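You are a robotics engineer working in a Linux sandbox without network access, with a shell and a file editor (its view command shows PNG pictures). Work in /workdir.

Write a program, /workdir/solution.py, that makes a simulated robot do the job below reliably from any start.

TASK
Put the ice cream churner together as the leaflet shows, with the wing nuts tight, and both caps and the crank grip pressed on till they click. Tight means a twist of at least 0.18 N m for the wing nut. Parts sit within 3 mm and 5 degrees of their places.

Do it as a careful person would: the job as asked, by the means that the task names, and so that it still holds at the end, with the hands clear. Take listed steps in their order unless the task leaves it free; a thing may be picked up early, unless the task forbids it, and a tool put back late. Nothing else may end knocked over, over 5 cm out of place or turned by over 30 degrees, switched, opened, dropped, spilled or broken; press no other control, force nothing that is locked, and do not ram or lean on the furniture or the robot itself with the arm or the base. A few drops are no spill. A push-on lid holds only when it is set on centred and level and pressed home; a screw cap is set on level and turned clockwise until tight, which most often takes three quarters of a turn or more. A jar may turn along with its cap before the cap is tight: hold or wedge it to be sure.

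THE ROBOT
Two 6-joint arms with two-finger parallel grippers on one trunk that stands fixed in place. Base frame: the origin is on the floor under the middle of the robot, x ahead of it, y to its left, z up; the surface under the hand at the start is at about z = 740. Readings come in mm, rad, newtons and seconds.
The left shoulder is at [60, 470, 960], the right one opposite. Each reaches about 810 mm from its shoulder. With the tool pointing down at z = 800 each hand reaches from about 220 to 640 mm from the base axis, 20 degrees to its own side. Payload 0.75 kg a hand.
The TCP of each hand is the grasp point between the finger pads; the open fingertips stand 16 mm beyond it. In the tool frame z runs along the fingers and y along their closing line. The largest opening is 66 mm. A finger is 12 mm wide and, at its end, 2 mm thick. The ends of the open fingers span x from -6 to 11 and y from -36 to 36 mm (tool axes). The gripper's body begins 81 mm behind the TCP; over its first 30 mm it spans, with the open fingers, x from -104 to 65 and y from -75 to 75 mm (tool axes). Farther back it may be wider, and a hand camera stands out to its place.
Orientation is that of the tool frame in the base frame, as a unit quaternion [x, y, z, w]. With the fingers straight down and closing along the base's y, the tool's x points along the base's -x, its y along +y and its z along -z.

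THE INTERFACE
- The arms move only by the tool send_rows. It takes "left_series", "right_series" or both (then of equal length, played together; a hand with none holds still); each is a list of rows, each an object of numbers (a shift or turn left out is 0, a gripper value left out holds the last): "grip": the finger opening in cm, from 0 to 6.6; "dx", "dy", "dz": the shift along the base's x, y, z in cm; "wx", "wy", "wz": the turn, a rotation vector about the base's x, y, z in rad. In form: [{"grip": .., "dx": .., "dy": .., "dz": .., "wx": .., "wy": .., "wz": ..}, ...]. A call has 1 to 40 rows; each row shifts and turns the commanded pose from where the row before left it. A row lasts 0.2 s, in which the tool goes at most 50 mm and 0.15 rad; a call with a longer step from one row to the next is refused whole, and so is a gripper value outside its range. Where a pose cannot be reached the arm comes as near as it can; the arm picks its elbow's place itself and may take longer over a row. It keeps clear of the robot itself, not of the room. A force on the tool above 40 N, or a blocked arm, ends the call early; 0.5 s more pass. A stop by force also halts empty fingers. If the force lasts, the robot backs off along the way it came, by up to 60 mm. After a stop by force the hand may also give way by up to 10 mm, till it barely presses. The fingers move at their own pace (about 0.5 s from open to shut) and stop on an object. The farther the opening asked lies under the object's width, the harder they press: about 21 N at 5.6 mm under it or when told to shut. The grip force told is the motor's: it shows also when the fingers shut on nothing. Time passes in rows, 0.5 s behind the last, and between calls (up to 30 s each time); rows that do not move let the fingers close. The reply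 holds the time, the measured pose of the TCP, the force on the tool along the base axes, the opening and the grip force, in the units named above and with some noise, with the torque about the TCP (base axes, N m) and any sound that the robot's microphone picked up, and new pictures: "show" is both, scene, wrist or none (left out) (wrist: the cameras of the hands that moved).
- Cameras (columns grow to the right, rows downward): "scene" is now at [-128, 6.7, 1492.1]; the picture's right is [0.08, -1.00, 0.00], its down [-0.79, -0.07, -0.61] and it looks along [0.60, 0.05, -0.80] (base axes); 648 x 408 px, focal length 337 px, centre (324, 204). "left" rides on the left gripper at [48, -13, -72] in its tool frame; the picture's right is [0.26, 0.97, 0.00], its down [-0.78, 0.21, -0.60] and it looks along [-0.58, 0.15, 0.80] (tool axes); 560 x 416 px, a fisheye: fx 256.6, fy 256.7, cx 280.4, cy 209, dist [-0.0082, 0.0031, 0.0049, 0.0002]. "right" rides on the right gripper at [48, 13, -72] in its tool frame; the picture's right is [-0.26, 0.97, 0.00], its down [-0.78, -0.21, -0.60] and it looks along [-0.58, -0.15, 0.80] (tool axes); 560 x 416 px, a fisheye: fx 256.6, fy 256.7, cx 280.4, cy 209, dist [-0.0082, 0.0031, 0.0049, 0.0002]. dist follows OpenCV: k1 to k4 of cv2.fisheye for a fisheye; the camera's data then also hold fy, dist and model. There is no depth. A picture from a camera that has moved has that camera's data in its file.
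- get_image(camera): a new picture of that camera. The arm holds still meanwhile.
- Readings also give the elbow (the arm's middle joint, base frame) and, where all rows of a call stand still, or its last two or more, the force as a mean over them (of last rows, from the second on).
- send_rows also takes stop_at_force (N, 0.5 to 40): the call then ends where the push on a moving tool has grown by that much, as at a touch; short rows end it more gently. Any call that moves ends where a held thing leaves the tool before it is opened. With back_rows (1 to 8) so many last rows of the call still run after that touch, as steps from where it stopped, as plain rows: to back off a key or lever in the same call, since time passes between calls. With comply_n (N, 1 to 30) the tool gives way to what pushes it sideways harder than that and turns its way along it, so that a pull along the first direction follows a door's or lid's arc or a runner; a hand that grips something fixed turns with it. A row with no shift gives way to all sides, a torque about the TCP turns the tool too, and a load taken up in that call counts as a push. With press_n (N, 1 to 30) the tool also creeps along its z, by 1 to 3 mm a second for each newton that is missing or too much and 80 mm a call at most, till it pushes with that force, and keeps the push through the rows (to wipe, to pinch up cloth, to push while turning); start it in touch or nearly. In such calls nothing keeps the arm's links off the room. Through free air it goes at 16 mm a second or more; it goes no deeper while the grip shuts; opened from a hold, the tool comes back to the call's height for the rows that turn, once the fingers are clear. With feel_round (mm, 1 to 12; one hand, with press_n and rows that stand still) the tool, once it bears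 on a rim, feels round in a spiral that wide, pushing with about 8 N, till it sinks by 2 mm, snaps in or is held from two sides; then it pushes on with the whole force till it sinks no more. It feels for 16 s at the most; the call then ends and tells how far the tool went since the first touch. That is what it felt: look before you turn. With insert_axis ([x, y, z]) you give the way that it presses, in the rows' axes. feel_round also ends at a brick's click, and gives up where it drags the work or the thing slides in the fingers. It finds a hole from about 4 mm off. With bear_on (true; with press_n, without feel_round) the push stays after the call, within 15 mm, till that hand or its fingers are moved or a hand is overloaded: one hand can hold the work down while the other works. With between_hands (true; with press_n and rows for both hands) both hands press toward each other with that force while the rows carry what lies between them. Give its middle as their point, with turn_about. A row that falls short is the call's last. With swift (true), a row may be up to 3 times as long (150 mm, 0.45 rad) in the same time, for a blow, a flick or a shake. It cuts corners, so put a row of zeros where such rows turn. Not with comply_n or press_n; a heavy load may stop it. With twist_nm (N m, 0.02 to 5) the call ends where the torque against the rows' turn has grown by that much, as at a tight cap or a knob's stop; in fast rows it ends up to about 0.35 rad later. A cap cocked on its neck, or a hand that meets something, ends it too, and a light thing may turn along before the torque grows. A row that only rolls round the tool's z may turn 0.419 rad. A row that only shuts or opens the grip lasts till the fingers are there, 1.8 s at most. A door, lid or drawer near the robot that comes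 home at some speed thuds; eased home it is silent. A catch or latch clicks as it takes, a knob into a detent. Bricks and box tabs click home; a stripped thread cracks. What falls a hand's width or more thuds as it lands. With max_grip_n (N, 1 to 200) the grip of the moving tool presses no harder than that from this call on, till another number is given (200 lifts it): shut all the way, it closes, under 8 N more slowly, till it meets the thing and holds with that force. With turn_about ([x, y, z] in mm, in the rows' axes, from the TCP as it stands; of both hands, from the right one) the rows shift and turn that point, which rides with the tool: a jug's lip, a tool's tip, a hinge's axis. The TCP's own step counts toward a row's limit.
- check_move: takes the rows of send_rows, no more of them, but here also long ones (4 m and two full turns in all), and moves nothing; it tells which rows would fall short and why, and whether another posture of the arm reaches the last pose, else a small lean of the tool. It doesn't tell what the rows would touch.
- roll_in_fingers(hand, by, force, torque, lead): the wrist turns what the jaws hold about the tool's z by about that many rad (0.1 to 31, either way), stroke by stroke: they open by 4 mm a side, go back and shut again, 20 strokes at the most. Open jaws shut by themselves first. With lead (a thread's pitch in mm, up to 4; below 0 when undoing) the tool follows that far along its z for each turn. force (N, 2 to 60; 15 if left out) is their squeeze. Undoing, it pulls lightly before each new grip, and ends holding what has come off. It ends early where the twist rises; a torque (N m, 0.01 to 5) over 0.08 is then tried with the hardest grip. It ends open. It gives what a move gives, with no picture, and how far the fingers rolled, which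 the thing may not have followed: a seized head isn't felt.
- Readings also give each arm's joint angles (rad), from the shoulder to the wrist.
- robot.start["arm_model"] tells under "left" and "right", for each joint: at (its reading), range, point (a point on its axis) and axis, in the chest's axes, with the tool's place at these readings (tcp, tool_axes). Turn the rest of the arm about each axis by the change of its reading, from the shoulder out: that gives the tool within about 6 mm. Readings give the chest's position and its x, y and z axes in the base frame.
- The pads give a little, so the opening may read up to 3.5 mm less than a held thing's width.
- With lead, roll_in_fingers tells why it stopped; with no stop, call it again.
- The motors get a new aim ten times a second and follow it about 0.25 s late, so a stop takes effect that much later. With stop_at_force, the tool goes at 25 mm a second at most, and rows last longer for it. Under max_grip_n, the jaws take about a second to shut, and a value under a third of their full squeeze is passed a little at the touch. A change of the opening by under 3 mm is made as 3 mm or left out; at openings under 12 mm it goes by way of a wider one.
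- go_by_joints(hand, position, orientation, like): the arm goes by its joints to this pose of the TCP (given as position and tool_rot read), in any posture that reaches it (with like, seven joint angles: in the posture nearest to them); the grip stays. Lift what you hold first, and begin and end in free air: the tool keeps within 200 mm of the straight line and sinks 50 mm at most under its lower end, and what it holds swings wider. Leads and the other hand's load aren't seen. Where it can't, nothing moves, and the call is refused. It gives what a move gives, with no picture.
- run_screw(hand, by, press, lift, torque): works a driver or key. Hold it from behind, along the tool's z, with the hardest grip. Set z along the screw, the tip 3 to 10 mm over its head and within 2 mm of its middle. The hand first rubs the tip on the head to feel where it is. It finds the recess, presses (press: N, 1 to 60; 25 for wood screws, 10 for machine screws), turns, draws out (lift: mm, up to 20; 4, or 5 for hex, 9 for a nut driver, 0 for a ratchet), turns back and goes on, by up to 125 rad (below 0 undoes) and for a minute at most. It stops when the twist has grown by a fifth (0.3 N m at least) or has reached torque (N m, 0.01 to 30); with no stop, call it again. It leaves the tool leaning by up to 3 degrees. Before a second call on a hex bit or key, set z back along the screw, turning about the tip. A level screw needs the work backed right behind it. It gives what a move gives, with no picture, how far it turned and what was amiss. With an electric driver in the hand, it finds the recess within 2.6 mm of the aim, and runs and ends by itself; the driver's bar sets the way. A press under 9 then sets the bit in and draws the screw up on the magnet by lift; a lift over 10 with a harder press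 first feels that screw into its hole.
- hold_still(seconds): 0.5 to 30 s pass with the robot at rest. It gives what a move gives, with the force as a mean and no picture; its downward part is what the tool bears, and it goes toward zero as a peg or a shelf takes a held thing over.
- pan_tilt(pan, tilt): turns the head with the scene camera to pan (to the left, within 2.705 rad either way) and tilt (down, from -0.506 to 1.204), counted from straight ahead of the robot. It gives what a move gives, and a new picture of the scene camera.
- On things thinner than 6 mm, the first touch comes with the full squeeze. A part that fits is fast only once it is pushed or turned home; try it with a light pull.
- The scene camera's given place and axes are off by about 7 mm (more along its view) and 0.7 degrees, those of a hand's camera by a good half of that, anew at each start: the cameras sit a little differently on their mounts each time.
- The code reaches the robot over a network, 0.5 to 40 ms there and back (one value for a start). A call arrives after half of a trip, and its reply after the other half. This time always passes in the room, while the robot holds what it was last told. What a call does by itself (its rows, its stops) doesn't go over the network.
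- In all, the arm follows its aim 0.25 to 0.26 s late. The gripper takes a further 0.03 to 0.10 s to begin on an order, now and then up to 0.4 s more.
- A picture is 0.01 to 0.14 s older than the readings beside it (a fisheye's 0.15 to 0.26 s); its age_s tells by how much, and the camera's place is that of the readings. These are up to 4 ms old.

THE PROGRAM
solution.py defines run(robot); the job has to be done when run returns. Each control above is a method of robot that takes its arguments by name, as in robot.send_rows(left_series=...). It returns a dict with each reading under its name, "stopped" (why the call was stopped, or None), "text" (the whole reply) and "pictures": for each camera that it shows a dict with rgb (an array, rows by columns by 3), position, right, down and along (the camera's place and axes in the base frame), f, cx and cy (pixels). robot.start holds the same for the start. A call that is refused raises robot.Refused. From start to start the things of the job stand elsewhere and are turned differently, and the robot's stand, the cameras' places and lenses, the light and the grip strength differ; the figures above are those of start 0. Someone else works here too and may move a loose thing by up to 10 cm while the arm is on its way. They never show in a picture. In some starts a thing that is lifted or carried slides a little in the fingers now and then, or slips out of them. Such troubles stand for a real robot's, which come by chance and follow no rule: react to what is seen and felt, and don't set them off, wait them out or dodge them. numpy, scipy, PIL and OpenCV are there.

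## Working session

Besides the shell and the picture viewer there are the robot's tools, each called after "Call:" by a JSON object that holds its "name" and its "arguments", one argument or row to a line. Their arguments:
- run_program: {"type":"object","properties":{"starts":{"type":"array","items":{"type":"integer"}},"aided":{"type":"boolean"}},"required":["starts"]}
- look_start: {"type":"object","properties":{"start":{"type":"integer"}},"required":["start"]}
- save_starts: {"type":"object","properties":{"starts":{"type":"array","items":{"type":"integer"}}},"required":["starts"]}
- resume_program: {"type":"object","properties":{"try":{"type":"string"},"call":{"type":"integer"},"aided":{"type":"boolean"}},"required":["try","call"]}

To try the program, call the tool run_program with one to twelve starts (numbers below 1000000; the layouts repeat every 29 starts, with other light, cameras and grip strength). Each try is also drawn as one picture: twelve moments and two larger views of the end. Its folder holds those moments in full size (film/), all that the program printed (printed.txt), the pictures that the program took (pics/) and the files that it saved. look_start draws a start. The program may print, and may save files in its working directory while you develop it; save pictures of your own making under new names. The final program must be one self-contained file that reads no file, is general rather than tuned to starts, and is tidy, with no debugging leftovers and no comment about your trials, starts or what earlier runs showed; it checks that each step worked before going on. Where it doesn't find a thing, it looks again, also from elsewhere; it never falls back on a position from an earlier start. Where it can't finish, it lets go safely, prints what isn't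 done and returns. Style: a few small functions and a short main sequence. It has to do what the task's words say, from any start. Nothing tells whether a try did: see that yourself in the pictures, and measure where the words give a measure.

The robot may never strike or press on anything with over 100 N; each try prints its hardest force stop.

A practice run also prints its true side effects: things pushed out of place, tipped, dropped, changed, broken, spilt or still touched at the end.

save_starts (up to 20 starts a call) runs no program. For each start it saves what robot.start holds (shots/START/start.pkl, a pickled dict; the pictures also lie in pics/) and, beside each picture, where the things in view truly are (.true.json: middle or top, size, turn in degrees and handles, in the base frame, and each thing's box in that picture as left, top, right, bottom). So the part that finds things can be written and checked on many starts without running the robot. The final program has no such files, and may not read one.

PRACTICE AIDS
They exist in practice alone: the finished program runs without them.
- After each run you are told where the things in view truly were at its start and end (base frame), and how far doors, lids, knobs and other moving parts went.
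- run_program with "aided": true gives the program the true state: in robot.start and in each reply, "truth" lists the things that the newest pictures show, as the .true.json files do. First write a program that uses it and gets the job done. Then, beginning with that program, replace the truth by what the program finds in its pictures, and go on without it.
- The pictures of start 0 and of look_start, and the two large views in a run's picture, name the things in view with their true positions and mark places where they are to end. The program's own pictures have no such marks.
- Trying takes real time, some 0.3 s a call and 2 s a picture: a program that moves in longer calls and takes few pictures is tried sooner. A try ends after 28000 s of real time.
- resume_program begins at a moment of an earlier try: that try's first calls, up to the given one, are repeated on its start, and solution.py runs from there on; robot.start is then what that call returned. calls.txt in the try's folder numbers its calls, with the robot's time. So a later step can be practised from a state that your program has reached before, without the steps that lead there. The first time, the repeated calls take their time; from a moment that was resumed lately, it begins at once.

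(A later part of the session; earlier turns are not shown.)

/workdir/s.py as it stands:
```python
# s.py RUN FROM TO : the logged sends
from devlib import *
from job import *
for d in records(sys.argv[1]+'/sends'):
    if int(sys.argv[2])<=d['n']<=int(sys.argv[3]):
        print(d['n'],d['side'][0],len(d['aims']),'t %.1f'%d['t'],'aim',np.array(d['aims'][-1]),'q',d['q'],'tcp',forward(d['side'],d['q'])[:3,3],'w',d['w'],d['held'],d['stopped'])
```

Call:
{"name": "run_program", "arguments": {
  "starts": [32,33,35,36]
}}

```text
start 32: the program ran to its end; ended at 2083 s after 788 calls; force stops 0; side effects: none; picture: runs/040_start32/film.png
truly, at the start (base frame, mm): churn tub middle [445.0, -30.0, 823.0], turned -89.0 degrees; cold pack middle [595.0, 269.0, 789.0], turned -143.0 degrees; cold pack middle [570.0, 487.0, 789.0], turned 95.0 degrees; cold pack middle [248.0, 373.0, 789.0], turned 20.0 degrees; cold pack middle [262.0, 29.0, 789.0], turned -119.0 degrees; churn can middle [466.0, 315.0, 797.0], turned -102.0 degrees; churn dasher middle [602.0, -60.0, 826.0], turned 44.0 degrees; churn lid middle [299.0, 240.0, 753.0], turned -140.0 degrees; churn bridge middle [537.0, -271.0, 768.0], turned 104.0 degrees; small gear middle [265.0, -372.0, 750.0], turned 60.0 degrees; large gear middle [375.0, -345.0, 754.0], turned 110.0 degrees; wing nut middle [350.0, -167.0, 746.0], turned 12.0 degrees; wing nut middle [313.0, -255.0, 746.0], turned 50.0 degrees; white shaft cap middle [298.0, -201.0, 748.0], turned 88.0 degrees; black axle cap middle [249.0, -190.0, 748.0], turned -158.0 degrees; wooden crank grip middle [304.0, -114.0, 749.0], turned -51.0 degrees
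truly, at the end (base frame, mm): churn tub middle [287.0, -27.0, 823.0], turned -31.0 degrees; cold pack middle [297.0, -77.0, 801.0], turned -79.0 degrees; cold pack middle [336.0, -15.0, 801.0], turned 15.0 degrees; cold pack middle [236.0, -40.0, 801.0], turned -168.0 degrees; cold pack middle [275.0, 22.0, 801.0], turned 103.0 degrees; churn can middle [286.0, -27.0, 809.0], turned -135.0 degrees; churn dasher middle [286.0, -27.0, 842.0], turned 57.0 degrees; churn lid middle [286.0, -27.0, 874.0], turned 48.0 degrees; churn bridge middle [302.0, -3.0, 905.0], turned 149.0 degrees; small gear middle [265.0, -372.0, 750.0], turned 60.0 degrees; large gear middle [375.0, -345.0, 754.0], turned 110.0 degrees; wing nut middle [354.0, -164.0, 746.0], turned 35.0 degrees; wing nut middle [464.0, -516.0, 746.0], turned 16.0 degrees; white shaft cap middle [298.0, -201.0, 748.0], turned 88.0 degrees; black axle cap middle [249.0, -190.0, 748.0], turned -158.0 degrees; wooden crank grip middle [444.0, -471.0, 763.0], turned -122.0 degrees
1489 s cpu 189 s
carry 639 nut right 40.44 [ 485.12 -553.38  746.26]
  see 642 nut 0.57 [-0.56  0.61  0.78 -1.32 -0.96 -0.6 ]
  shut 18.4 20 [0.09 0.38 1.21] 3.5
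  hold 652 0.69 [ -9.22  -0.79 -17.52  36.44  -8.8    1.17] 0.0
  hold 654 0.06 [-3.91 -3.8   2.18 -2.61  5.49  0.63] 0.0
Trying again: the nut is not seen in the fingers. @ 654
  churner 0.48 [-0.3  -0.03  0.07  0.01  0.    0.04] 3
stock [('large gear', 0.58), ('small gear', 0.57), ('rest', 0.69), ('grip', 0.48), ('white cap', 0.58), ('black cap', 0.61), ('nut', 0.5), ('nut', 0.37)]
  found nut 0.62 [ 474.52 -553.09  744.5 ] 1.69
STATE 694 real 1626 s cpu 216 s
carry 694 nut right 40.48 [ 474.52 -553.09  744.5 ]
  see 697 nut 0.53 [ 0.3   0.63  1.25  0.17 -1.07 -2.99]
  shut 16.6 20 [0.68 0.46 1.25] 3.8
  hold 707 0.55 [-9.37  0.66 -6.66  7.23  0.97 -2.78] 11.7
  hold 709 0.73 [-0.09  0.75  1.49  0.74  0.31  2.02] 11.7
  see 716 nut 0.55 [-0.67 -0.17  1.33 -0.73 -0.88 -0.64]
STATE 716 real 1687 s cpu 222 s
carry 716 nut right 40.46 [ 484.07 -553.74  745.59]
  see 719 nut 0.53 [-0.1  -0.09  0.59 -1.42  0.16 -0.33]
  shut 12.2 20 [0.86 0.32 1.78] 7.7
Trying again: the fingers missed the nut. @ 725
STATE 728 real 1715 s cpu 227 s
carry 728 nut right 40.48 [ 484.02 -553.85  745.95]
  see 731 nut 0.55 [-1.51  8.47  0.32  0.48 -0.23  3.66]
Trying again: the nut lies otherwise than thought. @ 731
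STATE 731 real 1725 s cpu 232 s
carry 731 nut right 40.48 [ 481.9  -545.49  746.34]
  see 734 nut 0.56 [-0.08  0.41 -0.03 -0.94  0.31  0.57]
  shut 12.2 20 [-0.76  0.59  1.74] 4.2
Trying again: the fingers missed the nut. @ 744
STATE 747 real 1754 s cpu 237 s
carry 747 nut right 40.49 [ 481.72 -545.12  746.16]
  see 750 nut 0.58 [-2.58 11.3   0.3   1.39  0.4   4.28]
Trying again: the nut lies otherwise than thought. @ 750
STATE 750 real 1763 s cpu 242 s
carry 750 nut right 40.47 [ 478.41 -533.98  746.72]
  see 753 nut 0.54 [ 0.03 -0.05 -0.13 -0.56  0.05  0.02]
  shut 12.2 20 [ 0.64 -0.67  1.88] 11.0
Trying again: the fingers missed the nut. @ 760
STATE 763 real 1788 s cpu 247 s
carry 763 nut right 40.48 [ 478.44 -534.04  746.5 ]
  see 766 nut 0.52 [-2.12  7.43 -0.06  0.84  0.18  1.48]
  shut 12.2 20 [ 0.81 -0.55  1.38] 5.9
Trying again: the fingers missed the nut. @ 772
STATE 775 real 1815 s cpu 253 s
carry 775 nut right 40.47 [ 476.07 -526.67  746.59]
  see 778 nut 0.55 [-1.34  4.12 -0.06  0.45  0.54  1.11]
  shut 12.7 20 [1.17 0.02 1.41] 4.4
Trying again: the fingers missed the nut. @ 788
GAVE UP (dev limit)

start 33: the program crashed; ended at 118 s after 39 calls; force stops 0; side effects: none; picture: runs/040_start33/film.png
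truly, at the start (base frame, mm): churn tub middle [487.0, -202.0, 823.0], turned -90.0 degrees; cold pack middle [677.0, 84.0, 789.0], turned 114.0 degrees; cold pack middle [488.0, 156.0, 789.0], turned 33.0 degrees; cold pack middle [512.0, 355.0, 789.0], turned 173.0 degrees; cold pack middle [547.0, 61.0, 789.0], turned 68.0 degrees; churn can middle [358.0, 71.0, 797.0], turned -54.0 degrees; churn dasher middle [679.0, -166.0, 826.0], turned -112.0 degrees; churn lid middle [340.0, -91.0, 753.0], turned -98.0 degrees; churn bridge middle [542.0, -516.0, 768.0], turned 176.0 degrees; small gear middle [312.0, -359.0, 750.0], turned 112.0 degrees; large gear middle [474.0, -673.0, 754.0], turned 81.0 degrees; wing nut middle [466.0, -341.0, 746.0], turned -86.0 degrees; wing nut middle [317.0, -180.0, 746.0], turned 82.0 degrees; white shaft cap middle [639.0, -521.0, 748.0], turned -155.0 degrees; black axle cap middle [527.0, -332.0, 748.0], turned -78.0 degrees; wooden crank grip middle [631.0, -286.0, 749.0], turned 170.0 degrees
truly, at the end (base frame, mm): churn tub middle [487.0, -202.0, 823.0], turned -90.0 degrees; cold pack middle [677.0, 84.0, 789.0], turned 114.0 degrees; cold pack middle [488.0, 156.0, 789.0], turned 33.0 degrees; cold pack middle [512.0, 355.0, 789.0], turned 173.0 degrees; cold pack middle [547.0, 61.0, 789.0], turned 68.0 degrees; churn can middle [358.0, 71.0, 797.0], turned -54.0 degrees; churn dasher middle [679.0, -166.0, 826.0], turned -112.0 degrees; churn lid middle [340.0, -91.0, 753.0], turned -98.0 degrees; churn bridge middle [542.0, -516.0, 768.0], turned 176.0 degrees; small gear middle [312.0, -359.0, 750.0], turned 112.0 degrees; large gear middle [474.0, -673.0, 754.0], turned 81.0 degrees; wing nut middle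 [466.0, -341.0, 746.0], turned -86.0 degrees; wing nut middle [317.0, -180.0, 746.0], turned 82.0 degrees; white shaft cap middle [639.0, -521.0, 748.0], turned -155.0 degrees; black axle cap middle [527.0, -332.0, 748.0], turned -78.0 degrees; wooden crank grip middle [631.0, -286.0, 749.0], turned 170.0 degrees
Traceback (most recent call last):
  File "solution.py", line 3, in run
    def run(robot): dev_run(robot)
                    ~~~~~~~^^^^^^^
  File "/workdir/devlib.py", line 107, in dev_run
    try: job.run(r)
         ~~~~~~~^^^
  File "/workdir/src/job.py", line 288, in run
    bench, steps = Bench(robot), ["tub", *SEATS]
                   ~~~~~^^^^^^^
  File "/workdir/src/bench.py", line 24, in __init__
    self.table, self.things = understand(self.arms, scene, views)
                              ~~~~~~~~~~^^^^^^^^^^^^^^^^^^^^^^^^^
  File "/workdir/src/tune.py", line 84, in understand
    align(view, things, 100 * swing + 3, swing)
    ~~~~~^^^^^^^^^^^^^^^^^^^^^^^^^^^^^^^^^^^^^^
  File "/workdir/src/tune.py", line 24, in align
    group = Shape(*[Placed(solid, thing.pose) for thing in things for solid in thing.shape.solids], spacing=3)
  File "/workdir/src/shapes.py", line 128, in __init__
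    self.ends, faces, sharp = (np.concatenate([getattr(s, key) for s in solids])
    ^^^^^^^^^^^^^^^^^^^^^^^
  File "/workdir/src/shapes.py", line 128, in <genexpr>
    self.ends, faces, sharp = (np.concatenate([getattr(s, key) for s in solids])
                               ~~~~~~~~~~~~~~^^^^^^^^^^^^^^^^^^^^^^^^^^^^^^^^^^^
ValueError: need at least one array to concatenate

start 35: the program ran to its end; ended at 2207 s after 743 calls; force stops 0; side effects: ch pack3 is still touched; picture: runs/040_start35/film.png
truly, at the start (base frame, mm): churn tub middle [442.0, 52.0, 823.0], turned -92.0 degrees; cold pack middle [522.0, 485.0, 789.0], turned -150.0 degrees; cold pack middle [447.0, 224.0, 789.0], turned -172.0 degrees; cold pack middle [679.0, 506.0, 789.0], turned 10.0 degrees; cold pack middle [543.0, 216.0, 789.0], turned -2.0 degrees; churn can middle [351.0, 497.0, 797.0], turned 4.0 degrees; churn dasher middle [594.0, 87.0, 826.0], turned 158.0 degrees; churn lid middle [384.0, 354.0, 753.0], turned 170.0 degrees; churn bridge middle [558.0, -170.0, 773.0], turned 41.0 degrees; small gear middle [315.0, 170.0, 750.0], turned 14.0 degrees; large gear middle [308.0, -183.0, 754.0], turned 2.0 degrees; wing nut middle [361.0, -311.0, 746.0], turned 26.0 degrees; wing nut middle [290.0, 22.0, 746.0], turned 87.0 degrees; white shaft cap middle [317.0, -53.0, 748.0], turned 125.0 degrees; black axle cap middle [418.0, -222.0, 748.0], turned 158.0 degrees; wooden crank grip middle [521.0, -399.0, 749.0], turned -76.0 degrees
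truly, at the end (base frame, mm): churn tub middle [322.0, 50.0, 823.0], turned -140.0 degrees; cold pack middle [525.0, 345.0, 756.0], turned 127.0 degrees; cold pack middle [326.0, 101.0, 801.0], turned 86.0 degrees; cold pack middle [679.0, 506.0, 789.0], turned 10.0 degrees; cold pack middle [327.0, 96.0, 901.0], turned 84.0 degrees; churn can middle [351.0, 497.0, 797.0], turned 4.0 degrees; churn dasher middle [594.0, 87.0, 826.0], turned 158.0 degrees; churn lid middle [384.0, 354.0, 753.0], turned 170.0 degrees; churn bridge middle [558.0, -170.0, 773.0], turned 41.0 degrees; small gear middle [315.0, 170.0, 750.0], turned 14.0 degrees; large gear middle [308.0, -183.0, 754.0], turned 2.0 degrees; wing nut middle [361.0, -311.0, 746.0], turned 26.0 degrees; wing nut middle [486.0, 402.0, 746.0], turned 89.0 degrees; white shaft cap middle [456.0, -291.0, 748.0], turned -143.0 degrees; black axle cap middle [418.0, -222.0, 748.0], turned 158.0 degrees; wooden crank grip middle [521.0, -399.0, 749.0], turned -76.0 degrees
0.57), ('white cap', 0.48), ('black cap', 0.52), ('nut', 0.15), ('nut', 0.56)]
  found pack 0.48 [524.75 345.03 755.75] 1.57
  found nut 0.48 [484.95 401.67 746.3 ] 1.65
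STATE 594 real 1631 s cpu 339 s
carry 594 pack left 0.34 [542.35 216.02 789.5 ]
  see 597 pack 0.73 [-0.03  0.03 -0.34  0.03  0.1   1.19]
  shut 21.3 21 [ 0.69 -0.61  0.02] 33.2
  hold 604 0.7 [-0.12 -0.26  0.42  0.14  0.43  0.28] 21.3
  hold 607 0.73 [-0.09  0.25  0.06  0.11  0.05 -0.08] 21.3
  hold 609 0.68 [ 0.21 -0.34  0.21 -0.2  -0.1   0.06] 21.3
  hold 611 0.71 [-0.03  0.24 -0.06  0.14 -0.05 -0.15] 21.3
  churner 0.63 [-0.12 -0.38  0.37 -0.03  0.   -0.21] 1
  see 611 tub 0.64 [ 0.04 -0.    0.63 -0.07 -0.01 -0.02]
Trying again: the hand is held up. @ 613
  churner 0.54 [ 0.4   0.12 -0.21  0.    0.02  0.15] 1
stock [('pack', 0.61), ('pack', 0.61), ('large gear', 0.62), ('lid', 0.65), ('bridge', 0.61), ('can', 0.55), ('dasher', 0.51), ('small gear', 0.69), ('grip', 0.64), ('white cap', 0.59), ('black cap', 0.6), ('nut', 0.61), ('pack', 0.47), ('nut', 0.5)]
STATE 659 real 1805 s cpu 355 s
carry 659 pack left 0.34 [542.98 214.79 789.5 ]
  see 662 pack 0.73 [-0.02 -0.53 -0.3  -0.01  0.04  1.26]
  shut 21.3 21 [-0.13  0.18 -0.4 ] 33.1
  hold 669 0.7 [-0.1  -0.12  0.38  0.16  0.26  0.13] 21.3
  hold 672 0.74 [-0.08  0.19  0.05  0.08  0.   -0.09] 21.3
  hold 674 0.69 [ 0.11 -0.25  0.15 -0.15 -0.08 -0.03] 21.3
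  hold 676 0.69 [-0.02  0.07  0.01  0.03 -0.06 -0.15] 21.3
  churner 0.62 [-0.28 -0.07  0.13 -0.03  0.03 -0.06] 1
  see 676 tub 0.63 [-0.09 -0.04  0.25 -0.07  0.08 -0.01]
Trying again: the hand is held up. @ 678
  churner 0.52 [ 0.32 -0.35  0.44 -0.   -0.01  0.02] 1
stock [('pack', 0.56), ('pack', 0.52), ('large gear', 0.59), ('lid', 0.69), ('bridge', 0.62), ('can', 0.52), ('dasher', 0.52), ('small gear', 0.65), ('grip', 0.63), ('white cap', 0.5), ('black cap', 0.58), ('nut', 0.61), ('pack', 0.47), ('nut', 0.6)]
STATE 724 real 1953 s cpu 370 s
carry 724 pack left 0.34 [541.77 217.   789.5 ]
  see 727 pack 0.72 [ 0.28  0.3  -0.4   0.01  0.07  1.25]
  shut 21.6 21 [-0.22  0.51  0.85] 33.2
  hold 734 0.71 [ 0.   -0.12  0.12  0.07  0.02  0.04] 21.6
  hold 737 0.73 [-0.11  0.19  0.1   0.08  0.04 -0.12] 21.6
  hold 739 0.7 [ 0.15 -0.23  0.17 -0.13 -0.08  0.01] 21.6
  hold 741 0.72 [-0.12  0.03 -0.03  0.01 -0.02 -0.14] 21.6
  churner 0.64 [-0.39  0.29  0.34 -0.01  0.   -0.05] 1
  see 741 tub 0.64 [-0.06 -0.    0.53 -0.03  0.    0.02]
Trying again: the hand is held up. @ 743
GAVE UP (dev limit)

start 36: the program ran to its end; ended at 1936 s after 813 calls; force stops 0; side effects: none; picture: runs/040_start36/film.png
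truly, at the start (base frame, mm): churn tub middle [414.0, 119.0, 823.0], turned -110.0 degrees; cold pack middle [665.0, 562.0, 789.0], turned 65.0 degrees; cold pack middle [592.0, 260.0, 789.0], turned 64.0 degrees; cold pack middle [695.0, 390.0, 789.0], turned 151.0 degrees; cold pack middle [363.0, 670.0, 789.0], turned 74.0 degrees; churn can middle [473.0, 502.0, 797.0], turned -95.0 degrees; churn dasher middle [349.0, 542.0, 826.0], turned 97.0 degrees; churn lid middle [439.0, 334.0, 753.0], turned -21.0 degrees; churn bridge middle [596.0, -139.0, 767.0], turned -153.0 degrees; small gear middle [637.0, 81.0, 750.0], turned -72.0 degrees; large gear middle [332.0, -124.0, 754.0], turned 69.0 degrees; wing nut middle [395.0, -292.0, 746.0], turned -132.0 degrees; wing nut middle [570.0, 70.0, 746.0], turned 170.0 degrees; white shaft cap middle [459.0, -70.0, 748.0], turned 2.0 degrees; black axle cap middle [256.0, 51.0, 748.0], turned -37.0 degrees; wooden crank grip middle [279.0, -235.0, 749.0], turned -119.0 degrees
truly, at the end (base frame, mm): churn tub middle [310.0, -45.0, 823.0], turned -30.0 degrees; cold pack middle [260.0, -59.0, 801.0], turned -165.0 degrees; cold pack middle [359.0, -30.0, 801.0], turned 16.0 degrees; cold pack middle [325.0, -95.0, 801.0], turned -75.0 degrees; cold pack middle [296.0, 4.0, 801.0], turned 106.0 degrees; churn can middle [309.0, -45.0, 809.0], turned -63.0 degrees; churn lid middle [309.0, -45.0, 874.0], turned -170.0 degrees; churn bridge middle [324.0, -20.0, 905.0], turned 150.0 degrees; small gear middle [637.0, 81.0, 750.0], turned -72.0 degrees; large gear middle [470.0, -376.0, 754.0], turned -119.0 degrees; wing nut middle [368.0, -383.0, 746.0], turned 26.0 degrees; wing nut middle [574.0, 82.0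, 746.0], turned 171.0 degrees; white shaft cap middle [459.0, -70.0, 748.0], turned 2.0 degrees; black axle cap middle [550.0, 367.0, 748.0], turned -151.0 degrees; wooden crank grip middle [279.0, -235.0, 749.0], turned -119.0 degrees; wooden rest middle [565.0, -137.0, 747.0], turned -101.0 degrees
E 712 real 1594 s cpu 268 s
carry 712 nut right 40.45 [ 403.83 -207.02  747.16]
  see 715 nut 0.49 [  5.34 -11.37  -0.63  -1.99  -1.42  -5.32]
Trying again: the nut lies otherwise than thought. @ 715
STATE 715 real 1607 s cpu 274 s
carry 715 nut right 40.41 [ 408.33 -218.75  746.94]
  see 718 nut 0.51 [-0.26 -0.02  0.67  0.77  1.07  0.79]
  shut 12.5 20 [0.22 0.69 1.18] 7.0
Trying again: the fingers missed the nut. @ 725
STATE 728 real 1636 s cpu 281 s
carry 728 nut right 40.43 [ 408.18 -218.71  747.43]
  see 731 nut 0.45 [  4.18 -11.17   0.24   0.65  -0.08  -0.51]
Trying again: the nut lies otherwise than thought. @ 731
STATE 731 real 1648 s cpu 288 s
carry 731 nut right 34.51 [ 412.28 -229.9   747.56]
  see 734 nut 0.65 [ 0.1  -0.95 -0.15  0.24  0.5  -0.6 ]
  shut 33.1 34 [0.39 0.32 1.61] 6.0
  hold 743 0.52 [-0.46 -0.71 -1.64 -0.14  3.13  4.44] 33.1
  hold 745 0.6 [-0.06 -0.17 -0.46  0.35 -0.92  0.1 ] 33.1
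  see 752 nut 0.56 [ 1.31  1.79  2.29  0.62 -0.07 -0.58]
STATE 752 real 1687 s cpu 296 s
carry 752 nut right 40.48 [ 354.8  -342.35  746.78]
  see 755 nut 0.49 [ 0.1   0.85 -0.22  0.11 -0.05  0.28]
  shut 12.4 20 [0.08 0.18 1.43] 6.3
Trying again: the fingers missed the nut. @ 765
STATE 768 real 1720 s cpu 302 s
carry 768 nut right 40.48 [ 354.94 -341.48  746.55]
  see 771 nut 0.46 [  4.92 -11.44   0.22   0.61   0.16  -2.32]
Trying again: the nut lies otherwise than thought. @ 771
STATE 771 real 1730 s cpu 307 s
carry 771 nut right 40.49 [ 359.49 -353.06  746.66]
  see 774 nut 0.51 [-0.11 -0.29 -0.35 -0.38 -0.13  0.19]
  shut 12.4 20 [0.69 0.54 1.69] 7.6
Trying again: the fingers missed the nut. @ 782
STATE 785 real 1757 s cpu 313 s
carry 785 nut right 40.48 [ 359.41 -353.35  746.39]
  see 788 nut 0.43 [ 3.38 -8.84 -0.15 -0.1  -0.06  2.24]
Trying again: the nut lies otherwise than thought. @ 788
STATE 788 real 1768 s cpu 318 s
carry 788 nut right 40.48 [ 363.15 -362.04  746.26]
  see 791 nut 0.48 [ 0.03 -0.7   0.61  0.17 -0.46  0.05]
  shut 12.4 20 [0.45 0.64 1.42] 8.3
Trying again: the fingers missed the nut. @ 797
STATE 800 real 1793 s cpu 324 s
carry 800 nut right 40.47 [ 363.19 -362.73  746.87]
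  see 803 nut 0.43 [ 3.46 -9.08 -0.43 -0.45 -0.25 -2.26]
Trying again: the nut lies otherwise than thought. @ 803
STATE 803 real 1804 s cpu 330 s
carry 803 nut right 40.47 [ 366.3  -371.98  746.53]
  see 806 nut 0.53 [ 0.12  0.05 -0.23 -0.17 -0.15 -0.38]
  shut 12.5 20 [0.69 0.15 1.04] 5.0
Trying again: the fingers missed the nut. @ 813
GAVE UP (dev limit)
```

```bash
cd /workdir; cat tmp/p3.txt | cut -c1-260; for s in 32 36; do echo == $s; grep -v "^  \(hold\|see\|churner\|over\|sink\|home\|shut\)" runs/040_start$s/printed.txt | grep -v STATE | cut -c1-150 | head -42; done
```

```text
0 tub 432,101,89>300,-30,150 nut>:r32 nut>:r34 | pack:l5 pack:l9 pack>:l15 nut>:r9 large g:r3 33s
1 tub 531,101,174>310,-40,149 large g>:l28 grip>:r30 | pack>:l5 pack>:l6 nut>:r9 nut>:r9 31s
2 tub 547,116,19>350,-70,147 small g>:r28 nut>:r32 grip>:r30 | pack:l3 pack>:l6 nut>:r5 nut>:r9 31s
3 tub 445,-30,90>350,-90,125 nut>:r32 grip>:r30 | pack:l3 pack:l7 nut>:r8 22s
4 tub 487,-202,89>350,-90,124 lid>:r29 nut>:r35 | pack>:l14 nut>:r9 nut>:r18 nut>:r8 30s
5 tub 325,117,13>310,-30,151 nut>:r32 white c>:r29 grip>:r31 | pack>:l5 nut>:r9 46s
6 tub 442,51,87>310,-40,148 nut>:l34 white c>:r28 | pack:l9 nut>:r9 nut>:l9 large g>:r5 66s
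7 tub 414,119,69>310,-40,147 large g>:r28 black c>:l29 | pack>:l5 pack>:l9 nut>:r9 nut>:l23 nut>:l8 grip>:r9 41s
8 tub 421,41,179>350,-50,144 nut>:r32 white c>:r28 | pack:l5 nut>:r20 nut>:r9 large g>:l6 grip>:r16 34s
9 tub 432,-54,92>310,-40,144 pack>:r28 nut>:r35 grip>:r31 | pack:r4 nut>:r18 nut>:r8 nut>:r18 nut>:r8 73s
10 tub 437,-128,89>320,-40,150 lid>:l28 small g>:r28 | pack>:l6 pack>:l11 nut>:r9 nut>:r9 53s
11 tub 436,220,88>310,40,28 lid>:l28 | pack>:l5 nut>:r19 nut>:r9 nut>:l28 nut>:l9 grip>:r16 37s
12 tub 428,1,98>310,-30,150 nut>:r33 | pack>:l6 nut>:r9 25s
13 tub 585,30,179>390,-90,136 large g>:r28 nut>:r33 white c>:r29 black c>:l29 | pack>:l7 pack>:l8 nut>:r10 grip>:r9 52s
14 tub 436,6,93>330,-50,145 lid>:l28 small g>:r28 | pack>:l6 pack>:l7 nut>:r8 nut>:r9 41s
15 tub 591,63,173>370,-80,139 lid>:l28 small g>:r28 large g>:r29 | pack>:l7 bridge:r4 nut>:r10 nut>:r10 grip>:r9 38s
16 tub 296,-3,127>370,-110,127 | pack:l4 pack>:r6 pack>:l9 nut>:r19 nut>:r8 nut>:r23 nut>:r8 grip>:r11 39s
17 tub 358,58,4>310,-30,149 grip>:r30 | pack>:l8 nut>:r8 20s
18 tub 638,144,89>360,-70,140 lid>:l29 large g>:r28 white c>:r29 | pack>:l6 pack>:l10 nut>:r9 nut>:r19 nut>:r9 40s
19 tub 367,142,151>300,-30,151 small g>:r29 large g>:r28 nut>:r35 | pack>:r5 nut>:r9 nut>:r19 nut>:r9 35s
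20 tub 634,103,80>350,-70,141 small g>:l29 large g>:r28 white c>:l29 | pack>:l7 nut>:r9 nut>:r24 nut>:r9 36s
21 tub 433,73,11>350,-70,149 large g>:r28 nut>:r34 | pack:r6 pack>:l11 nut>:r19 nut>:r9 grip:r10 33s
22 tub 436,49,90>310,-30,151 white c>:r28 | pack:l5 pack>:l6 nut>:r9 nut>:r18 nut>:r8 grip>:r9 35s
23 tub 489,90,84>330,-50,144 can>:l28 nut>:r33 nut>:r33 black c>:r28 | pack:l4 pack>:l6 24s
24 tub 582,50,16>310,-40,154 small g>:r28 nut>:r35 white c>:r28 | pack>:l6 nut>:r9 nut>:r19 nut>:r9 38s
25 tub 532,3,123>330,50,37 dasher>:r28 lid>:l28 nut>:l33 nut>:r33 white c>:l29 | pack:l6 nut>:l5 28s
26 tub 504,-17,25>330,-50,144 small g>:r28 white c>:r28 | pack>:l10 nut>:l8 nut>:r9 28s
27 tub 316,111,16>280,-20,153 small g>:l29 | pack:l3 nut STUCK nut STUCK 33s
28 tub 484,-51,164>310,-40,147 nut>:l33 grip>:r30 | pack>:l5 nut>:r18 nut>:r8 30s
== 32
things [('tub', 0.47), ('pack', 0.62), ('pack', 0.53), ('pack', 0.61), ('pack', 0.46), ('large gear', 0.59), ('lid', 0.63), ('bridge', 0.59), ('can', 
site [280. -20.] 2.64 ['pack', 'grip']
carry 39 pack left 28.34 [265.47  31.69 789.5 ]
site [280. -20.] 2.64 ['grip']
carry 60 grip right 29.94 [ 308.92 -110.95  749.5 ]
site [280. -20.] 2.64 []
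drag 10 1 0.19
  dragged [ 8.53 -2.56 -3.15 -0.01  0.   -0.02]
site [280. -20.] 2.66 []
drag 10 1 0.1
  dragged [ 5.62 -0.26 -0.68  0.   -0.   -0.02]
site [289.5  -23.15] 2.6 []
carry 114 pack left 0.23 [369.97 140.62 788.8 ]
Trying again: stopped in row 5 (left hand): the held thing left the tool; the commanded pose is now the measured one. @ 127
stock [('pack', 0.54), ('pack', 0.59), ('pack', 0.57), ('pack', 0.6), ('large gear', 0.65), ('lid', 0.69), ('bridge', 0.57), ('can', 0.44), ('dasher',
carry 169 pack left 0.23 [368.84 144.1  788.62]
Trying again: stopped in row 5 (left hand): the held thing left the tool; the commanded pose is now the measured one. @ 181
stock [('pack', 0.57), ('pack', 0.57), ('pack', 0.6), ('pack', 0.55), ('large gear', 0.58), ('lid', 0.72), ('bridge', 0.61), ('can', 0.47), ('dasher',
carry 223 pack left 0.23 [368.01 145.12 788.68]
carry 253 pack left 0.33 [569.76 492.65 789.5 ]
carry 284 pack left 0.46 [248.71 375.07 789.5 ]
carry 311 pack left 3.1 [596.55 274.59 789.5 ]
  push [-4.43  2.14 67.64  0.79  0.93 -0.13]
  push [ 0.25  0.4  55.1  -0.04  0.27  0.02]
carry 349 can left 0.27 [466.94 319.95 797.5 ]
carry 374 dasher right 1.59 [605.96 -54.86 826.  ]
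  push [-15.39  12.95  61.11   1.15   0.22   1.76]
Trying again: the dasher is not seen in the fingers. @ 401
stock [('large gear', 0.62), ('lid', 0.69), ('bridge', 0.63), ('dasher', 0.24), ('small gear', 0.58), ('rest', 0.67), ('grip', 0.55), ('white cap', 0.
  found dasher 0.49 [579.88 -64.87 826.  ] 0.0
carry 448 dasher right 1.26 [579.88 -64.87 826.  ]
  push [ 1.57  0.79  2.61  0.2  -0.06 -0.32]
carry 477 lid left 0.32 [299.59 242.84 753.  ]
carry 509 bridge right 0.97 [ 543.45 -266.54  765.78]
carry 543 nut right 8.43 [ 354.29 -163.68  746.16]
Trying again: the fingers missed the nut. @ 554
carry 557 nut right 8.47 [ 354.98 -162.43  746.97]
Trying again: the nut lies otherwise than thought. @ 560
carry 560 nut right 8.92 [ 317.66 -252.04  746.28]
Trying again: stopped in row 5 (right hand): the held thing left the tool; the commanded pose is now the measured one. @ 572
stock [('large gear', 0.62), ('small gear', 0.54), ('rest', 0.62), ('grip', 0.53), ('white cap', 0.56), ('black cap', 0.52), ('nut', 0.49), ('nut', 0.
  found nut 0.63 [ 338.14 -241.83  746.74] 1.68
== 36
things [('tub', 0.52), ('pack', 0.53), ('pack', 0.53), ('pack', 0.58), ('pack', 0.55), ('large gear', 0.57), ('lid', 0.7), ('bridge', 0.49), ('can', 0
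site [310. -40.] -0.57 ['large gear', 'black cap']
carry 76 large gear right 28.37 [ 334.09 -123.47  754.  ]
site [310. -40.] -0.57 ['black cap']
carry 97 black cap left 28.89 [257.99  51.61 748.  ]
site [310. -40.] -0.57 []
drag 10 0 0.24
  dragged [ 0.08  3.05 -4.14  0.02  0.01 -0.  ]
site [310. -40.] -0.63 []
drag 10 1 0.1
  dragged [-4.23  4.13  0.36  0.   -0.    0.01]
site [310. -40.] -0.63 []
drag 10 1 0.14
  dragged [-1.78  1.28 -0.23  0.    0.   -0.  ]
site [310. -40.] -0.62 []
drag 10 1 0.1
  dragged [-3.89  1.68  0.55  0.    0.    0.02]
site [310. -40.] -0.61 []
drag 10 1 0.1
  dragged [-4.89  1.31  0.23 -0.01  0.01  0.01]
site [310. -40.] -0.62 []
drag 10 1 0.1
  dragged [-3.16 -0.87 -0.17 -0.01  0.01  0.01]
site [310. -40.] -0.62 []
drag 10 1 0.1
  dragged [-2.38 -0.42 -0.15 -0.01  0.    0.01]
site [310. -40.] -0.62 []
drag 10 1 0.1
  dragged [-3.55  0.29  0.08 -0.01  0.01  0.01]
site [310. -40.] -0.62 []
drag 10 1 0.1
  dragged [-1.96 -1.5   0.18 -0.01  0.01  0.  ]
site [310. -40.] -0.63 []
drag 10 1 0.1
  dragged [-0.97 -2.1   0.35 -0.01  0.01  0.  ]
site [310. -40.] -0.63 []
drag 10 1 0.1
  dragged [-2.04 -2.8  -0.04 -0.01  0.01  0.  ]
site [310. -40.] -0.63 []
drag 10 1 0.1
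  dragged [-0.85 -1.24 -0.23 -0.01  0.01  0.  ]
site [310. -40.] -0.49 []
```

```bash
cd /workdir; grep -v STATE runs/040_start35/printed.txt | cut -c1-170 | head -105
```

```text
things [('tub', 0.48), ('pack', 0.66), ('pack', 0.57), ('pack', 0.64), ('pack', 0.54), ('large gear', 0.62), ('lid', 0.69), ('bridge', 0.65), ('can', 0.53), ('dasher', 0.
site [310. -40.] -0.56 ['white cap', 'nut']
carry 113 white cap right 28.42 [316.45 -53.43 748.  ]
  see 117 white cap 0.67 [-0.35  0.74  0.48  0.02  0.02 -0.  ]
  shut 14.0 15 [ 0.23 -0.09  0.46] 33.5
  hold 125 0.53 [-0.79 -0.3  -0.65  0.29  0.29  0.1 ] 14.0
  hold 128 0.63 [ 0.05  0.31  0.42  0.63  0.07 -0.1 ] 14.0
  see 135 white cap 0.7 [-0.15  0.33  0.26 -0.01  0.02 -0.  ]
site [310. -40.] -0.56 ['nut']
carry 135 nut left 34.5 [289.52  21.93 746.45]
  see 140 nut 0.57 [ 0.94  0.33  0.35 -0.44 -0.24 -0.24]
  shut 32.9 34 [0.88 0.11 1.  ] 6.3
  hold 148 0.52 [ -0.01   1.9   -0.05 -10.27   0.11   3.83] 32.9
Trying again: the nut sits askew in the fingers. @ 148
site [310. -40.] -0.56 ['nut']
carry 156 nut left 34.51 [291.71  20.85 750.06]
  see 159 nut 0.39 [-1.32  0.5  -1.21 -1.67 -1.16  7.15]
  shut 40.2 34 [-0.58 -0.28  0.55] 3.9
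Trying again: the fingers missed the nut. @ 165
site [310. -40.] -0.56 ['nut']
carry 168 nut left 34.45 [290.42  22.55 749.05]
  see 171 nut 0.46 [ 0.28  1.19 -1.12 -1.86  0.11  7.26]
  shut 32.7 34 [0.99 0.22 0.73] 4.5
  hold 179 0.6 [-1.08  1.65 -0.92 -7.3  -1.39 11.31] 32.7
  hold 181 0.56 [-0.11 -0.13  0.19 -0.37 -0.4  -0.03] 32.7
  see 189 nut 0.47 [-1.2   0.88 -0.61 -2.19 -1.54 -0.49]
site [310.  40.] -2.51 []
drag 10 0 0.15
  see 192 tub 0.53 [-0.02  1.1  -0.3   0.    0.04 -0.26]
  shut 7.3 9 [-0.6  -0.6   0.78] 32.4
  dragged [ 8.32  6.69 -1.7   0.01 -0.    0.03]
  see 203 tub 0.56 [ 2.1   2.54  0.18 -0.01  0.02  2.54]
site [322.1   50.55] -2.44 []
carry 203 pack left 0.23 [446.05 223.54 789.5 ]
  see 206 pack 0.69 [ 0.52 -0.49 -0.35 -0.08 -0.04  0.2 ]
  shut 21.3 21 [0.5  0.24 0.11] 33.0
  hold 214 0.69 [ 0.17 -0.6   0.59 -0.4  -0.24  0.25] 21.3
  hold 216 0.73 [-0.04  0.18 -0.17  0.11  0.09  0.13] 21.3
  hold 218 0.7 [ 0.46 -0.36  0.31 -0.22 -0.2   0.09] 21.3
  hold 220 0.72 [ 0.07  0.09  0.06  0.05  0.01 -0.01] 21.3
  churner 0.64 [-1.33 -0.67  0.16 -0.02  0.02 -0.11] 1
  see 220 tub 0.64 [-0.04  0.01  0.34 -0.06  0.07 -0.01]
  over 82 [-0.16  0.31 81.51 -0.36 -0.08  0.08]
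  sink 72 [-1.39  1.34 72.22  0.26  0.32  0.01] [-2.3, 4.2, -3.0]
Trying again: stopped in row 4 (left hand): the held thing left the tool; the commanded pose is now the measured one. @ 227
  churner 0.53 [ 0.87  0.3   0.25  0.    0.   -0.13] 1
stock [('pack', 0.18), ('pack', 0.58), ('pack', 0.64), ('pack', 0.54), ('large gear', 0.61), ('lid', 0.68), ('bridge', 0.64), ('can', 0.53), ('dasher', 0.51), ('small gea
carry 271 pack left 0.23 [522.33 485.06 789.5 ]
  see 274 pack 0.69 [-0.65  0.55 -1.21 -0.06  0.07 -0.85]
  shut 21.3 21 [ 0.92 -0.3   1.03] 33.1
  hold 284 0.65 [ 0.12 -0.47 -0.24 -0.23 -0.2  -0.04] 21.3
  hold 286 0.62 [ 0.07 -0.21  0.3  -0.1  -0.11  0.01] 21.3
  hold 288 0.58 [-0.7   0.33 -0.47  0.2   0.44 -0.18] 21.3
  hold 290 0.63 [ 0.56 -0.17  0.33 -0.11 -0.32  0.14] 21.3
  churner 0.6 [ 0.29  0.43  0.08 -0.   -0.   -0.08] 1
  see 290 tub 0.61 [ 0.04 -0.01  0.07 -0.01 -0.01  0.01]
Trying again: the hand is held up. @ 292
  churner 0.5 [-0.06 -0.62  0.42 -0.01 -0.01  0.21] 1
stock [('pack', 0.56), ('pack', 0.63), ('pack', 0.53), ('large gear', 0.6), ('lid', 0.7), ('bridge', 0.61), ('can', 0.52), ('dasher', 0.53), ('small gear', 0.65), ('grip'
carry 337 pack left 0.23 [523.29 484.65 789.5 ]
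  see 340 pack 0.69 [-1.04  1.76 -1.17 -0.08  0.07  1.08]
  shut 21.3 21 [-0.74 -0.54  0.12] 33.2
  hold 351 0.65 [-0.02 -0.64  0.63  0.05 -0.68  0.01] 21.3
  hold 353 0.63 [ 0.09 -0.14  0.43 -0.09 -0.01  0.17] 21.3
  hold 355 0.6 [-0.34  0.17 -0.18  0.12  0.16 -0.13] 21.3
  hold 357 0.64 [ 0.46 -0.14  0.15 -0.11 -0.2   0.16] 21.3
  churner 0.59 [ 0.03  0.51 -0.05  0.01  0.   -0.18] 1
  see 357 tub 0.59 [ 0.    0.    0.02  0.03 -0.   -0.01]
Trying again: the hand is held up. @ 359
  churner 0.52 [-0.28 -0.23  0.55 -0.01  0.02  0.08] 1
stock [('pack', 0.59), ('pack', 0.69), ('pack', 0.6), ('large gear', 0.65), ('lid', 0.66), ('bridge', 0.58), ('can', 0.56), ('dasher', 0.51), ('small gear', 0.67), ('grip
carry 404 pack left 0.23 [525.86 483.43 789.5 ]
  see 407 pack 0.69 [-1.07  1.62 -1.37 -0.08  0.07  0.93]
  shut 21.3 21 [-0.13  0.64 -0.9 ] 33.1
  hold 415 0.64 [-0.35  0.01  0.41 -0.02 -0.47  0.12] 21.3
  hold 417 0.65 [ 1.53  0.93 -5.42  0.59 -0.62  1.06] 21.3
  hold 419 0.62 [-0.41  0.17 -0.13  0.08  0.3  -0.  ] 21.3
  hold 421 0.64 [ 0.28 -0.06  0.   -0.03 -0.16  0.07] 21.3
  churner 0.6 [ 0.27  0.16  0.    0.   -0.   -0.1 ] 1
  see 421 tub 0.62 [-0.   -0.    0.02  0.01 -0.02 -0.01]
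Trying again: the hand is held up. @ 423
  churner 0.52 [-0.31 -0.2   0.41 -0.    0.02  0.18] 1
stock [('pack', 0.59), ('pack', 0.73), ('pack', 0.61), ('large gear', 0.63), ('lid', 0.68), ('bridge', 0.6), ('can', 0.57), ('dasher', 0.51), ('small gear', 0.71), ('grip
carry 468 pack left 0.23 [527.78 481.45 789.5 ]
  see 471 pack 0.68 [-1.19  1.29 -1.19 -0.07  0.05  0.91]
  shut 21.3 21 [-0.08  0.24  1.48] 32.8
  hold 479 0.68 [-0.23 -0.04  0.15  0.03 -0.4  -0.03] 21.3
  hold 481 0.62 [ 0.15 -0.2   0.41 -0.06 -0.2  -0.  ] 21.3
  hold 483 0.58 [-0.55  0.05 -0.17  0.04  0.32 -0.17] 21.3
  hold 485 0.64 [ 0.29  0.03 -0.02 -0.04 -0.04  0.23] 21.3
  churner 0.6 [ 0.25  0.1   0.18 -0.   -0.01 -0.15] 1
  see 485 tub 0.62 [ 0.06  0.06  0.29 -0.   -0.02 -0.03]
Trying again: the hand is held up. @ 487
  churner 0.52 [-0.16 -0.36  0.33 -0.01  0.01  0.2 ] 1
stock [('pack', 0.59), ('pack', 0.6), ('pack', 0.53), ('large gear', 0.6), ('lid', 0.7), ('bridge', 0.61), ('can', 0.54), ('dasher', 0.54), ('small gear', 0.68), ('grip',
carry 532 pack left 0.23 [529.35 480.83 789.5 ]
  see 535 pack 0.7 [-0.7   1.02 -1.37 -0.07  0.08  0.32]
  shut 21.3 21 [ 0.44 -0.11  0.94] 32.8
  hold 543 0.67 [-0.12 -0.24  0.45 -0.02 -0.61 -0.  ] 21.3
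  hold 545 0.64 [ 0.07 -0.14  0.3  -0.07 -0.07  0.07] 21.3
  hold 547 0.61 [-0.22  0.08  0.01  0.06  0.14 -0.07] 21.3
  hold 549 0.55 [-1.19  0.02 -0.4   0.01  0.73 -0.08] 21.3
  churner 0.62 [ 0.03  0.33 -0.06  0.01  0.   -0.22] 1
  see 549 tub 0.61 [ 0.01  0.01 -0.13  0.01  0.01 -0.02]
Trying again: the hand is held up. @ 551
```

```bash
cd /workdir; export OMP_NUM_THREADS=1 OPENBLAS_NUM_THREADS=1; grep -v STATE runs/040_start32/printed.txt | cut -c1-150 | sed -n '2,8p;22,42p'; echo ...;  grep -v STATE runs/040_start32/printed.txt | cut -c1-150 | awk '/carry 374/,/@ 401/'; grep -v STATE runs/040_start32/printed.txt | cut -c1-150 | awk '/carry 543/,/carry 639/'; python3 s.py 040_start32 122 127 | cut -c1-200;  python3 s.py 040_start35 224 228 | cut -c1-200; grep -c . runs/040_start35/calls.txt; head -1 runs/040_start35/printed.txt;  head -1 runs/040_start36/printed.txt
```

```text
site [280. -20.] 2.64 ['pack', 'grip']
carry 39 pack left 28.34 [265.47  31.69 789.5 ]
  see 42 pack 0.7 [ 0.47 -0.43 -0.21 -0.02 -0.05  0.27]
  shut 21.4 21 [ 0.95 -0.21  0.42] 33.2
  hold 51 0.67 [ 0.33 -0.65 -0.02 -0.34 -0.38  0.16] 21.4
  hold 53 0.65 [ 0.02 -0.03 -0.26  0.01 -0.04 -0.  ] 21.4
  see 60 pack 0.68 [ 0.88  0.04 -0.59 -0.14  0.06 -0.11]
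site [280. -20.] 2.66 []
drag 10 1 0.1
  see 103 tub 0.44 [-2.24  0.31 -0.15  0.01  0.02  0.29]
  shut 7.4 9 [-0.28 -0.3  -0.77] 33.7
  dragged [ 5.62 -0.26 -0.68  0.   -0.   -0.02]
  see 114 tub 0.43 [ 1.97 -2.35 -0.46  0.01 -0.   -2.03]
site [289.5  -23.15] 2.6 []
carry 114 pack left 0.23 [369.97 140.62 788.8 ]
  see 120 pack 0.68 [-0.62  0.25 -0.16 -0.04  0.08 -0.1 ]
  shut 21.4 21 [ 0.21 -0.51  0.47] 32.9
Trying again: stopped in row 5 (left hand): the held thing left the tool; the commanded pose is now the measured one. @ 127
  churner 0.48 [ 1.11 -1.7   1.13  0.03  0.01 -0.26] 3
stock [('pack', 0.54), ('pack', 0.59), ('pack', 0.57), ('pack', 0.6), ('large gear', 0.65), ('lid', 0.69), ('bridge', 0.57), ('can', 0.44), ('dasher',
carry 169 pack left 0.23 [368.84 144.1  788.62]
  see 173 pack 0.7 [-0.27 -0.94  0.1  -0.05  0.06  0.78]
  shut 21.4 21 [ 1.02 -0.02 -0.4 ] 32.9
Trying again: stopped in row 5 (left hand): the held thing left the tool; the commanded pose is now the measured one. @ 181
  churner 0.5 [ 0.06  0.39  0.09 -0.    0.01  0.02] 1
stock [('pack', 0.57), ('pack', 0.57), ('pack', 0.6), ('pack', 0.55), ('large gear', 0.58), ('lid', 0.72), ('bridge', 0.61), ('can', 0.47), ('dasher',
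carry 223 pack left 0.23 [368.01 145.12 788.68]
  see 227 pack 0.7 [-0.74 -0.32 -0.21 -0.01  0.03 -0.31]
...
carry 374 dasher right 1.59 [605.96 -54.86 826.  ]
  see 379 dasher 0.56 [ 0.99  0.15 -0.01 -0.03  0.03  0.11]
  shut 8.5 10 [ 0.07  0.78 -0.82] 32.9
  hold 386 0.52 [ 0.48 -0.89 -2.25 -0.58 -0.17  0.02] 8.5
  hold 389 0.51 [-0.69 -0.52 -1.18 -0.26  0.02 -0.84] 8.5
  hold 391 0.54 [0.04 0.54 0.87 0.26 0.15 0.07] 8.5
  hold 393 0.51 [-0.66 -0.37  0.96 -0.05  0.39 -0.22] 8.5
  churner 0.52 [-0.67 -0.05  0.28  0.01  0.03  0.16] 1
  see 393 can 0.56 [ 1.2  -1.35 -0.48  0.   -0.06  0.01]
  over 114 [  1.22  -0.05 114.61   0.03  -0.27  -0.05]
  sink 104 [  0.44   1.82 106.53   0.36   0.01  -0.34] [5.6, 5.2, 3.1]
  sink -0.5 [-18.93  39.9   57.27   6.41  -0.12   1.13] [-8.2, -2.7, 35.6]
  push [-15.39  12.95  61.11   1.15   0.22   1.76]
  hold 401 0.3 [ 16.14 -27.25   0.94 -11.97  -7.62  -0.18] 8.5
Trying again: the dasher is not seen in the fingers. @ 401
carry 543 nut right 8.43 [ 354.29 -163.68  746.16]
  see 546 nut 0.62 [ 0.68  1.22  1.02  1.35 -0.38 -0.04]
  shut 22.8 34 [ 0.72 -0.36  1.11] 1.7
Trying again: the fingers missed the nut. @ 554
carry 557 nut right 8.47 [ 354.98 -162.43  746.97]
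  see 560 nut 0.33 [ 1.7   2.46 -0.33 -0.85 -0.01 11.04]
  see 560 nut 0.62 [ 1.11  2.08 -0.18 -4.48  9.89 22.41]
Trying again: the nut lies otherwise than thought. @ 560
carry 560 nut right 8.92 [ 317.66 -252.04  746.28]
  see 563 nut 0.66 [ 0.59  0.59  0.92  0.74  1.39 -0.71]
  shut 32.9 34 [-0.51  0.56  1.31] 6.9
  hold 571 0.67 [  0.51   1.96  -0.6  -10.58   7.19   0.34] 32.7
Trying again: stopped in row 5 (right hand): the held thing left the tool; the commanded pose is now the measured one. @ 572
  churner 0.44 [ 0.08 -0.46  0.59  0.02  0.01 -0.18] 3
stock [('large gear', 0.62), ('small gear', 0.54), ('rest', 0.62), ('grip', 0.53), ('white cap', 0.56), ('black cap', 0.52), ('nut', 0.49), ('nut', 0.
  found nut 0.63 [ 338.14 -241.83  746.74] 1.68
carry 619 nut right 34.51 [ 338.14 -241.83  746.74]
  see 622 nut 0.55 [-0.16  0.78  0.01  0.48 -0.34  1.51]
  shut 33.1 34 [ 0.11 -0.25  0.87] 6.5
  hold 629 0.51 [ 0.38  0.88 -1.05 -0.02 -1.89 -5.9 ] 32.9
  hold 631 0.5 [ 0.31 -0.28 -1.19 -0.67  1.25 -0.74] 32.9
  see 639 nut 0.54 [ 0.95  0.67  1.27 -0.47 -0.09  0.98]
carry 639 nut right 40.44 [ 485.12 -553.38  746.26]
122 l 8 t 351.5 aim [-0.83  0.44  1.62 -0.    1.07  2.13] q [-0.83  0.44  1.62 -0.01  1.07  2.14] tcp [363.3  139.42 864.7 ] w [ 1.8  -1.    2.5   0.03  0.06 -0.02] None None
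123 l 4 t 352.8 aim [-0.83  0.45  1.63 -0.01  1.03  2.14] q [-0.83  0.47  1.63 -0.01  1.04  2.14] tcp [364.29 138.8  850.01] w [ 0.6  -2.2  -0.2   0.01  0.07  0.06] None None
124 l 8 t 354.9 aim [-0.83  0.47  1.65 -0.    1.    2.13] q [-0.82  0.48  1.64 -0.01  1.01  2.14] tcp [364.08 140.13 841.79] w [ 1.   -1.    3.1  -0.03 -0.03 -0.04] None None
125 l 8 t 357.1 aim [-0.83  0.47  1.65 -0.    1.    2.13] q [-0.83  0.48  1.65 -0.01  1.    2.14] tcp [363.19 140.01 841.  ] w [ 1.7  -1.    2.7   0.01  0.06 -0.06] None None
126 l 2 t 358.2 aim [-0.83  0.47  1.65 -0.    1.    2.13] q [-0.83  0.48  1.65  0.    1.    2.13] tcp [363.19 140.12 840.8 ] w [ 1.8   0.3   4.6  -0.07  0.14 -0.04] None None
224 l 8 t 677.6 aim [-0.98  0.36  1.49  0.07  1.28  2.22] q [-0.97  0.37  1.49  0.07  1.28  2.25] tcp [325.11 105.51 932.39] w [ 0.4   1.9   0.4  -0.07 -0.01 -0.03] pack None
225 l 8 t 679.7 aim [-0.98  0.36  1.49  0.07  1.28  2.22] q [-0.97  0.36  1.51  0.06  1.27  2.25] tcp [325.08 105.61 931.69] w [ 1.9   0.6   1.6   0.05  0.1  -0.04] pack None
226 l 4 t 681.0 aim [-0.98  0.37  1.49  0.07  1.26  2.22] q [-0.97  0.38  1.51  0.07  1.26  2.25] tcp [324.61 105.59 922.99] w [-2.3   4.2  -3.   -0.02  0.    0.  ] pack None
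228 l 2 t 683.3 aim [-0.97  0.4   1.54  0.07  1.21  2.25] q [-0.97  0.4   1.54  0.07  1.21  2.25] tcp [324.98 105.02 906.  ] w [-1.5   3.5  -1.   -0.08 -0.09  0.02] None None
743
things [('tub', 0.48), ('pack', 0.66), ('pack', 0.57), ('pack', 0.64), ('pack', 0.54), ('large gear', 0.62), ('lid', 0.69), ('bridge', 0.65), ('can', 0.53), ('dasher', 0.57), ('small gear', 0.63), ('grip', 0.53), ('white cap', 0.52), ('black cap', 0.59), ('nut', 0.6), ('nut', 0.7)]
things [('tub', 0.52), ('pack', 0.53), ('pack', 0.53), ('pack', 0.58), ('pack', 0.55), ('large gear', 0.57), ('lid', 0.7), ('bridge', 0.49), ('can', 0.48), ('dasher', 0.58), ('small gear', 0.59), ('rest', 0.53), ('grip', 0.61), ('white cap', 0.55), ('black cap', 0.66), ('nut', 0.58), ('nut', 0.55)]
```

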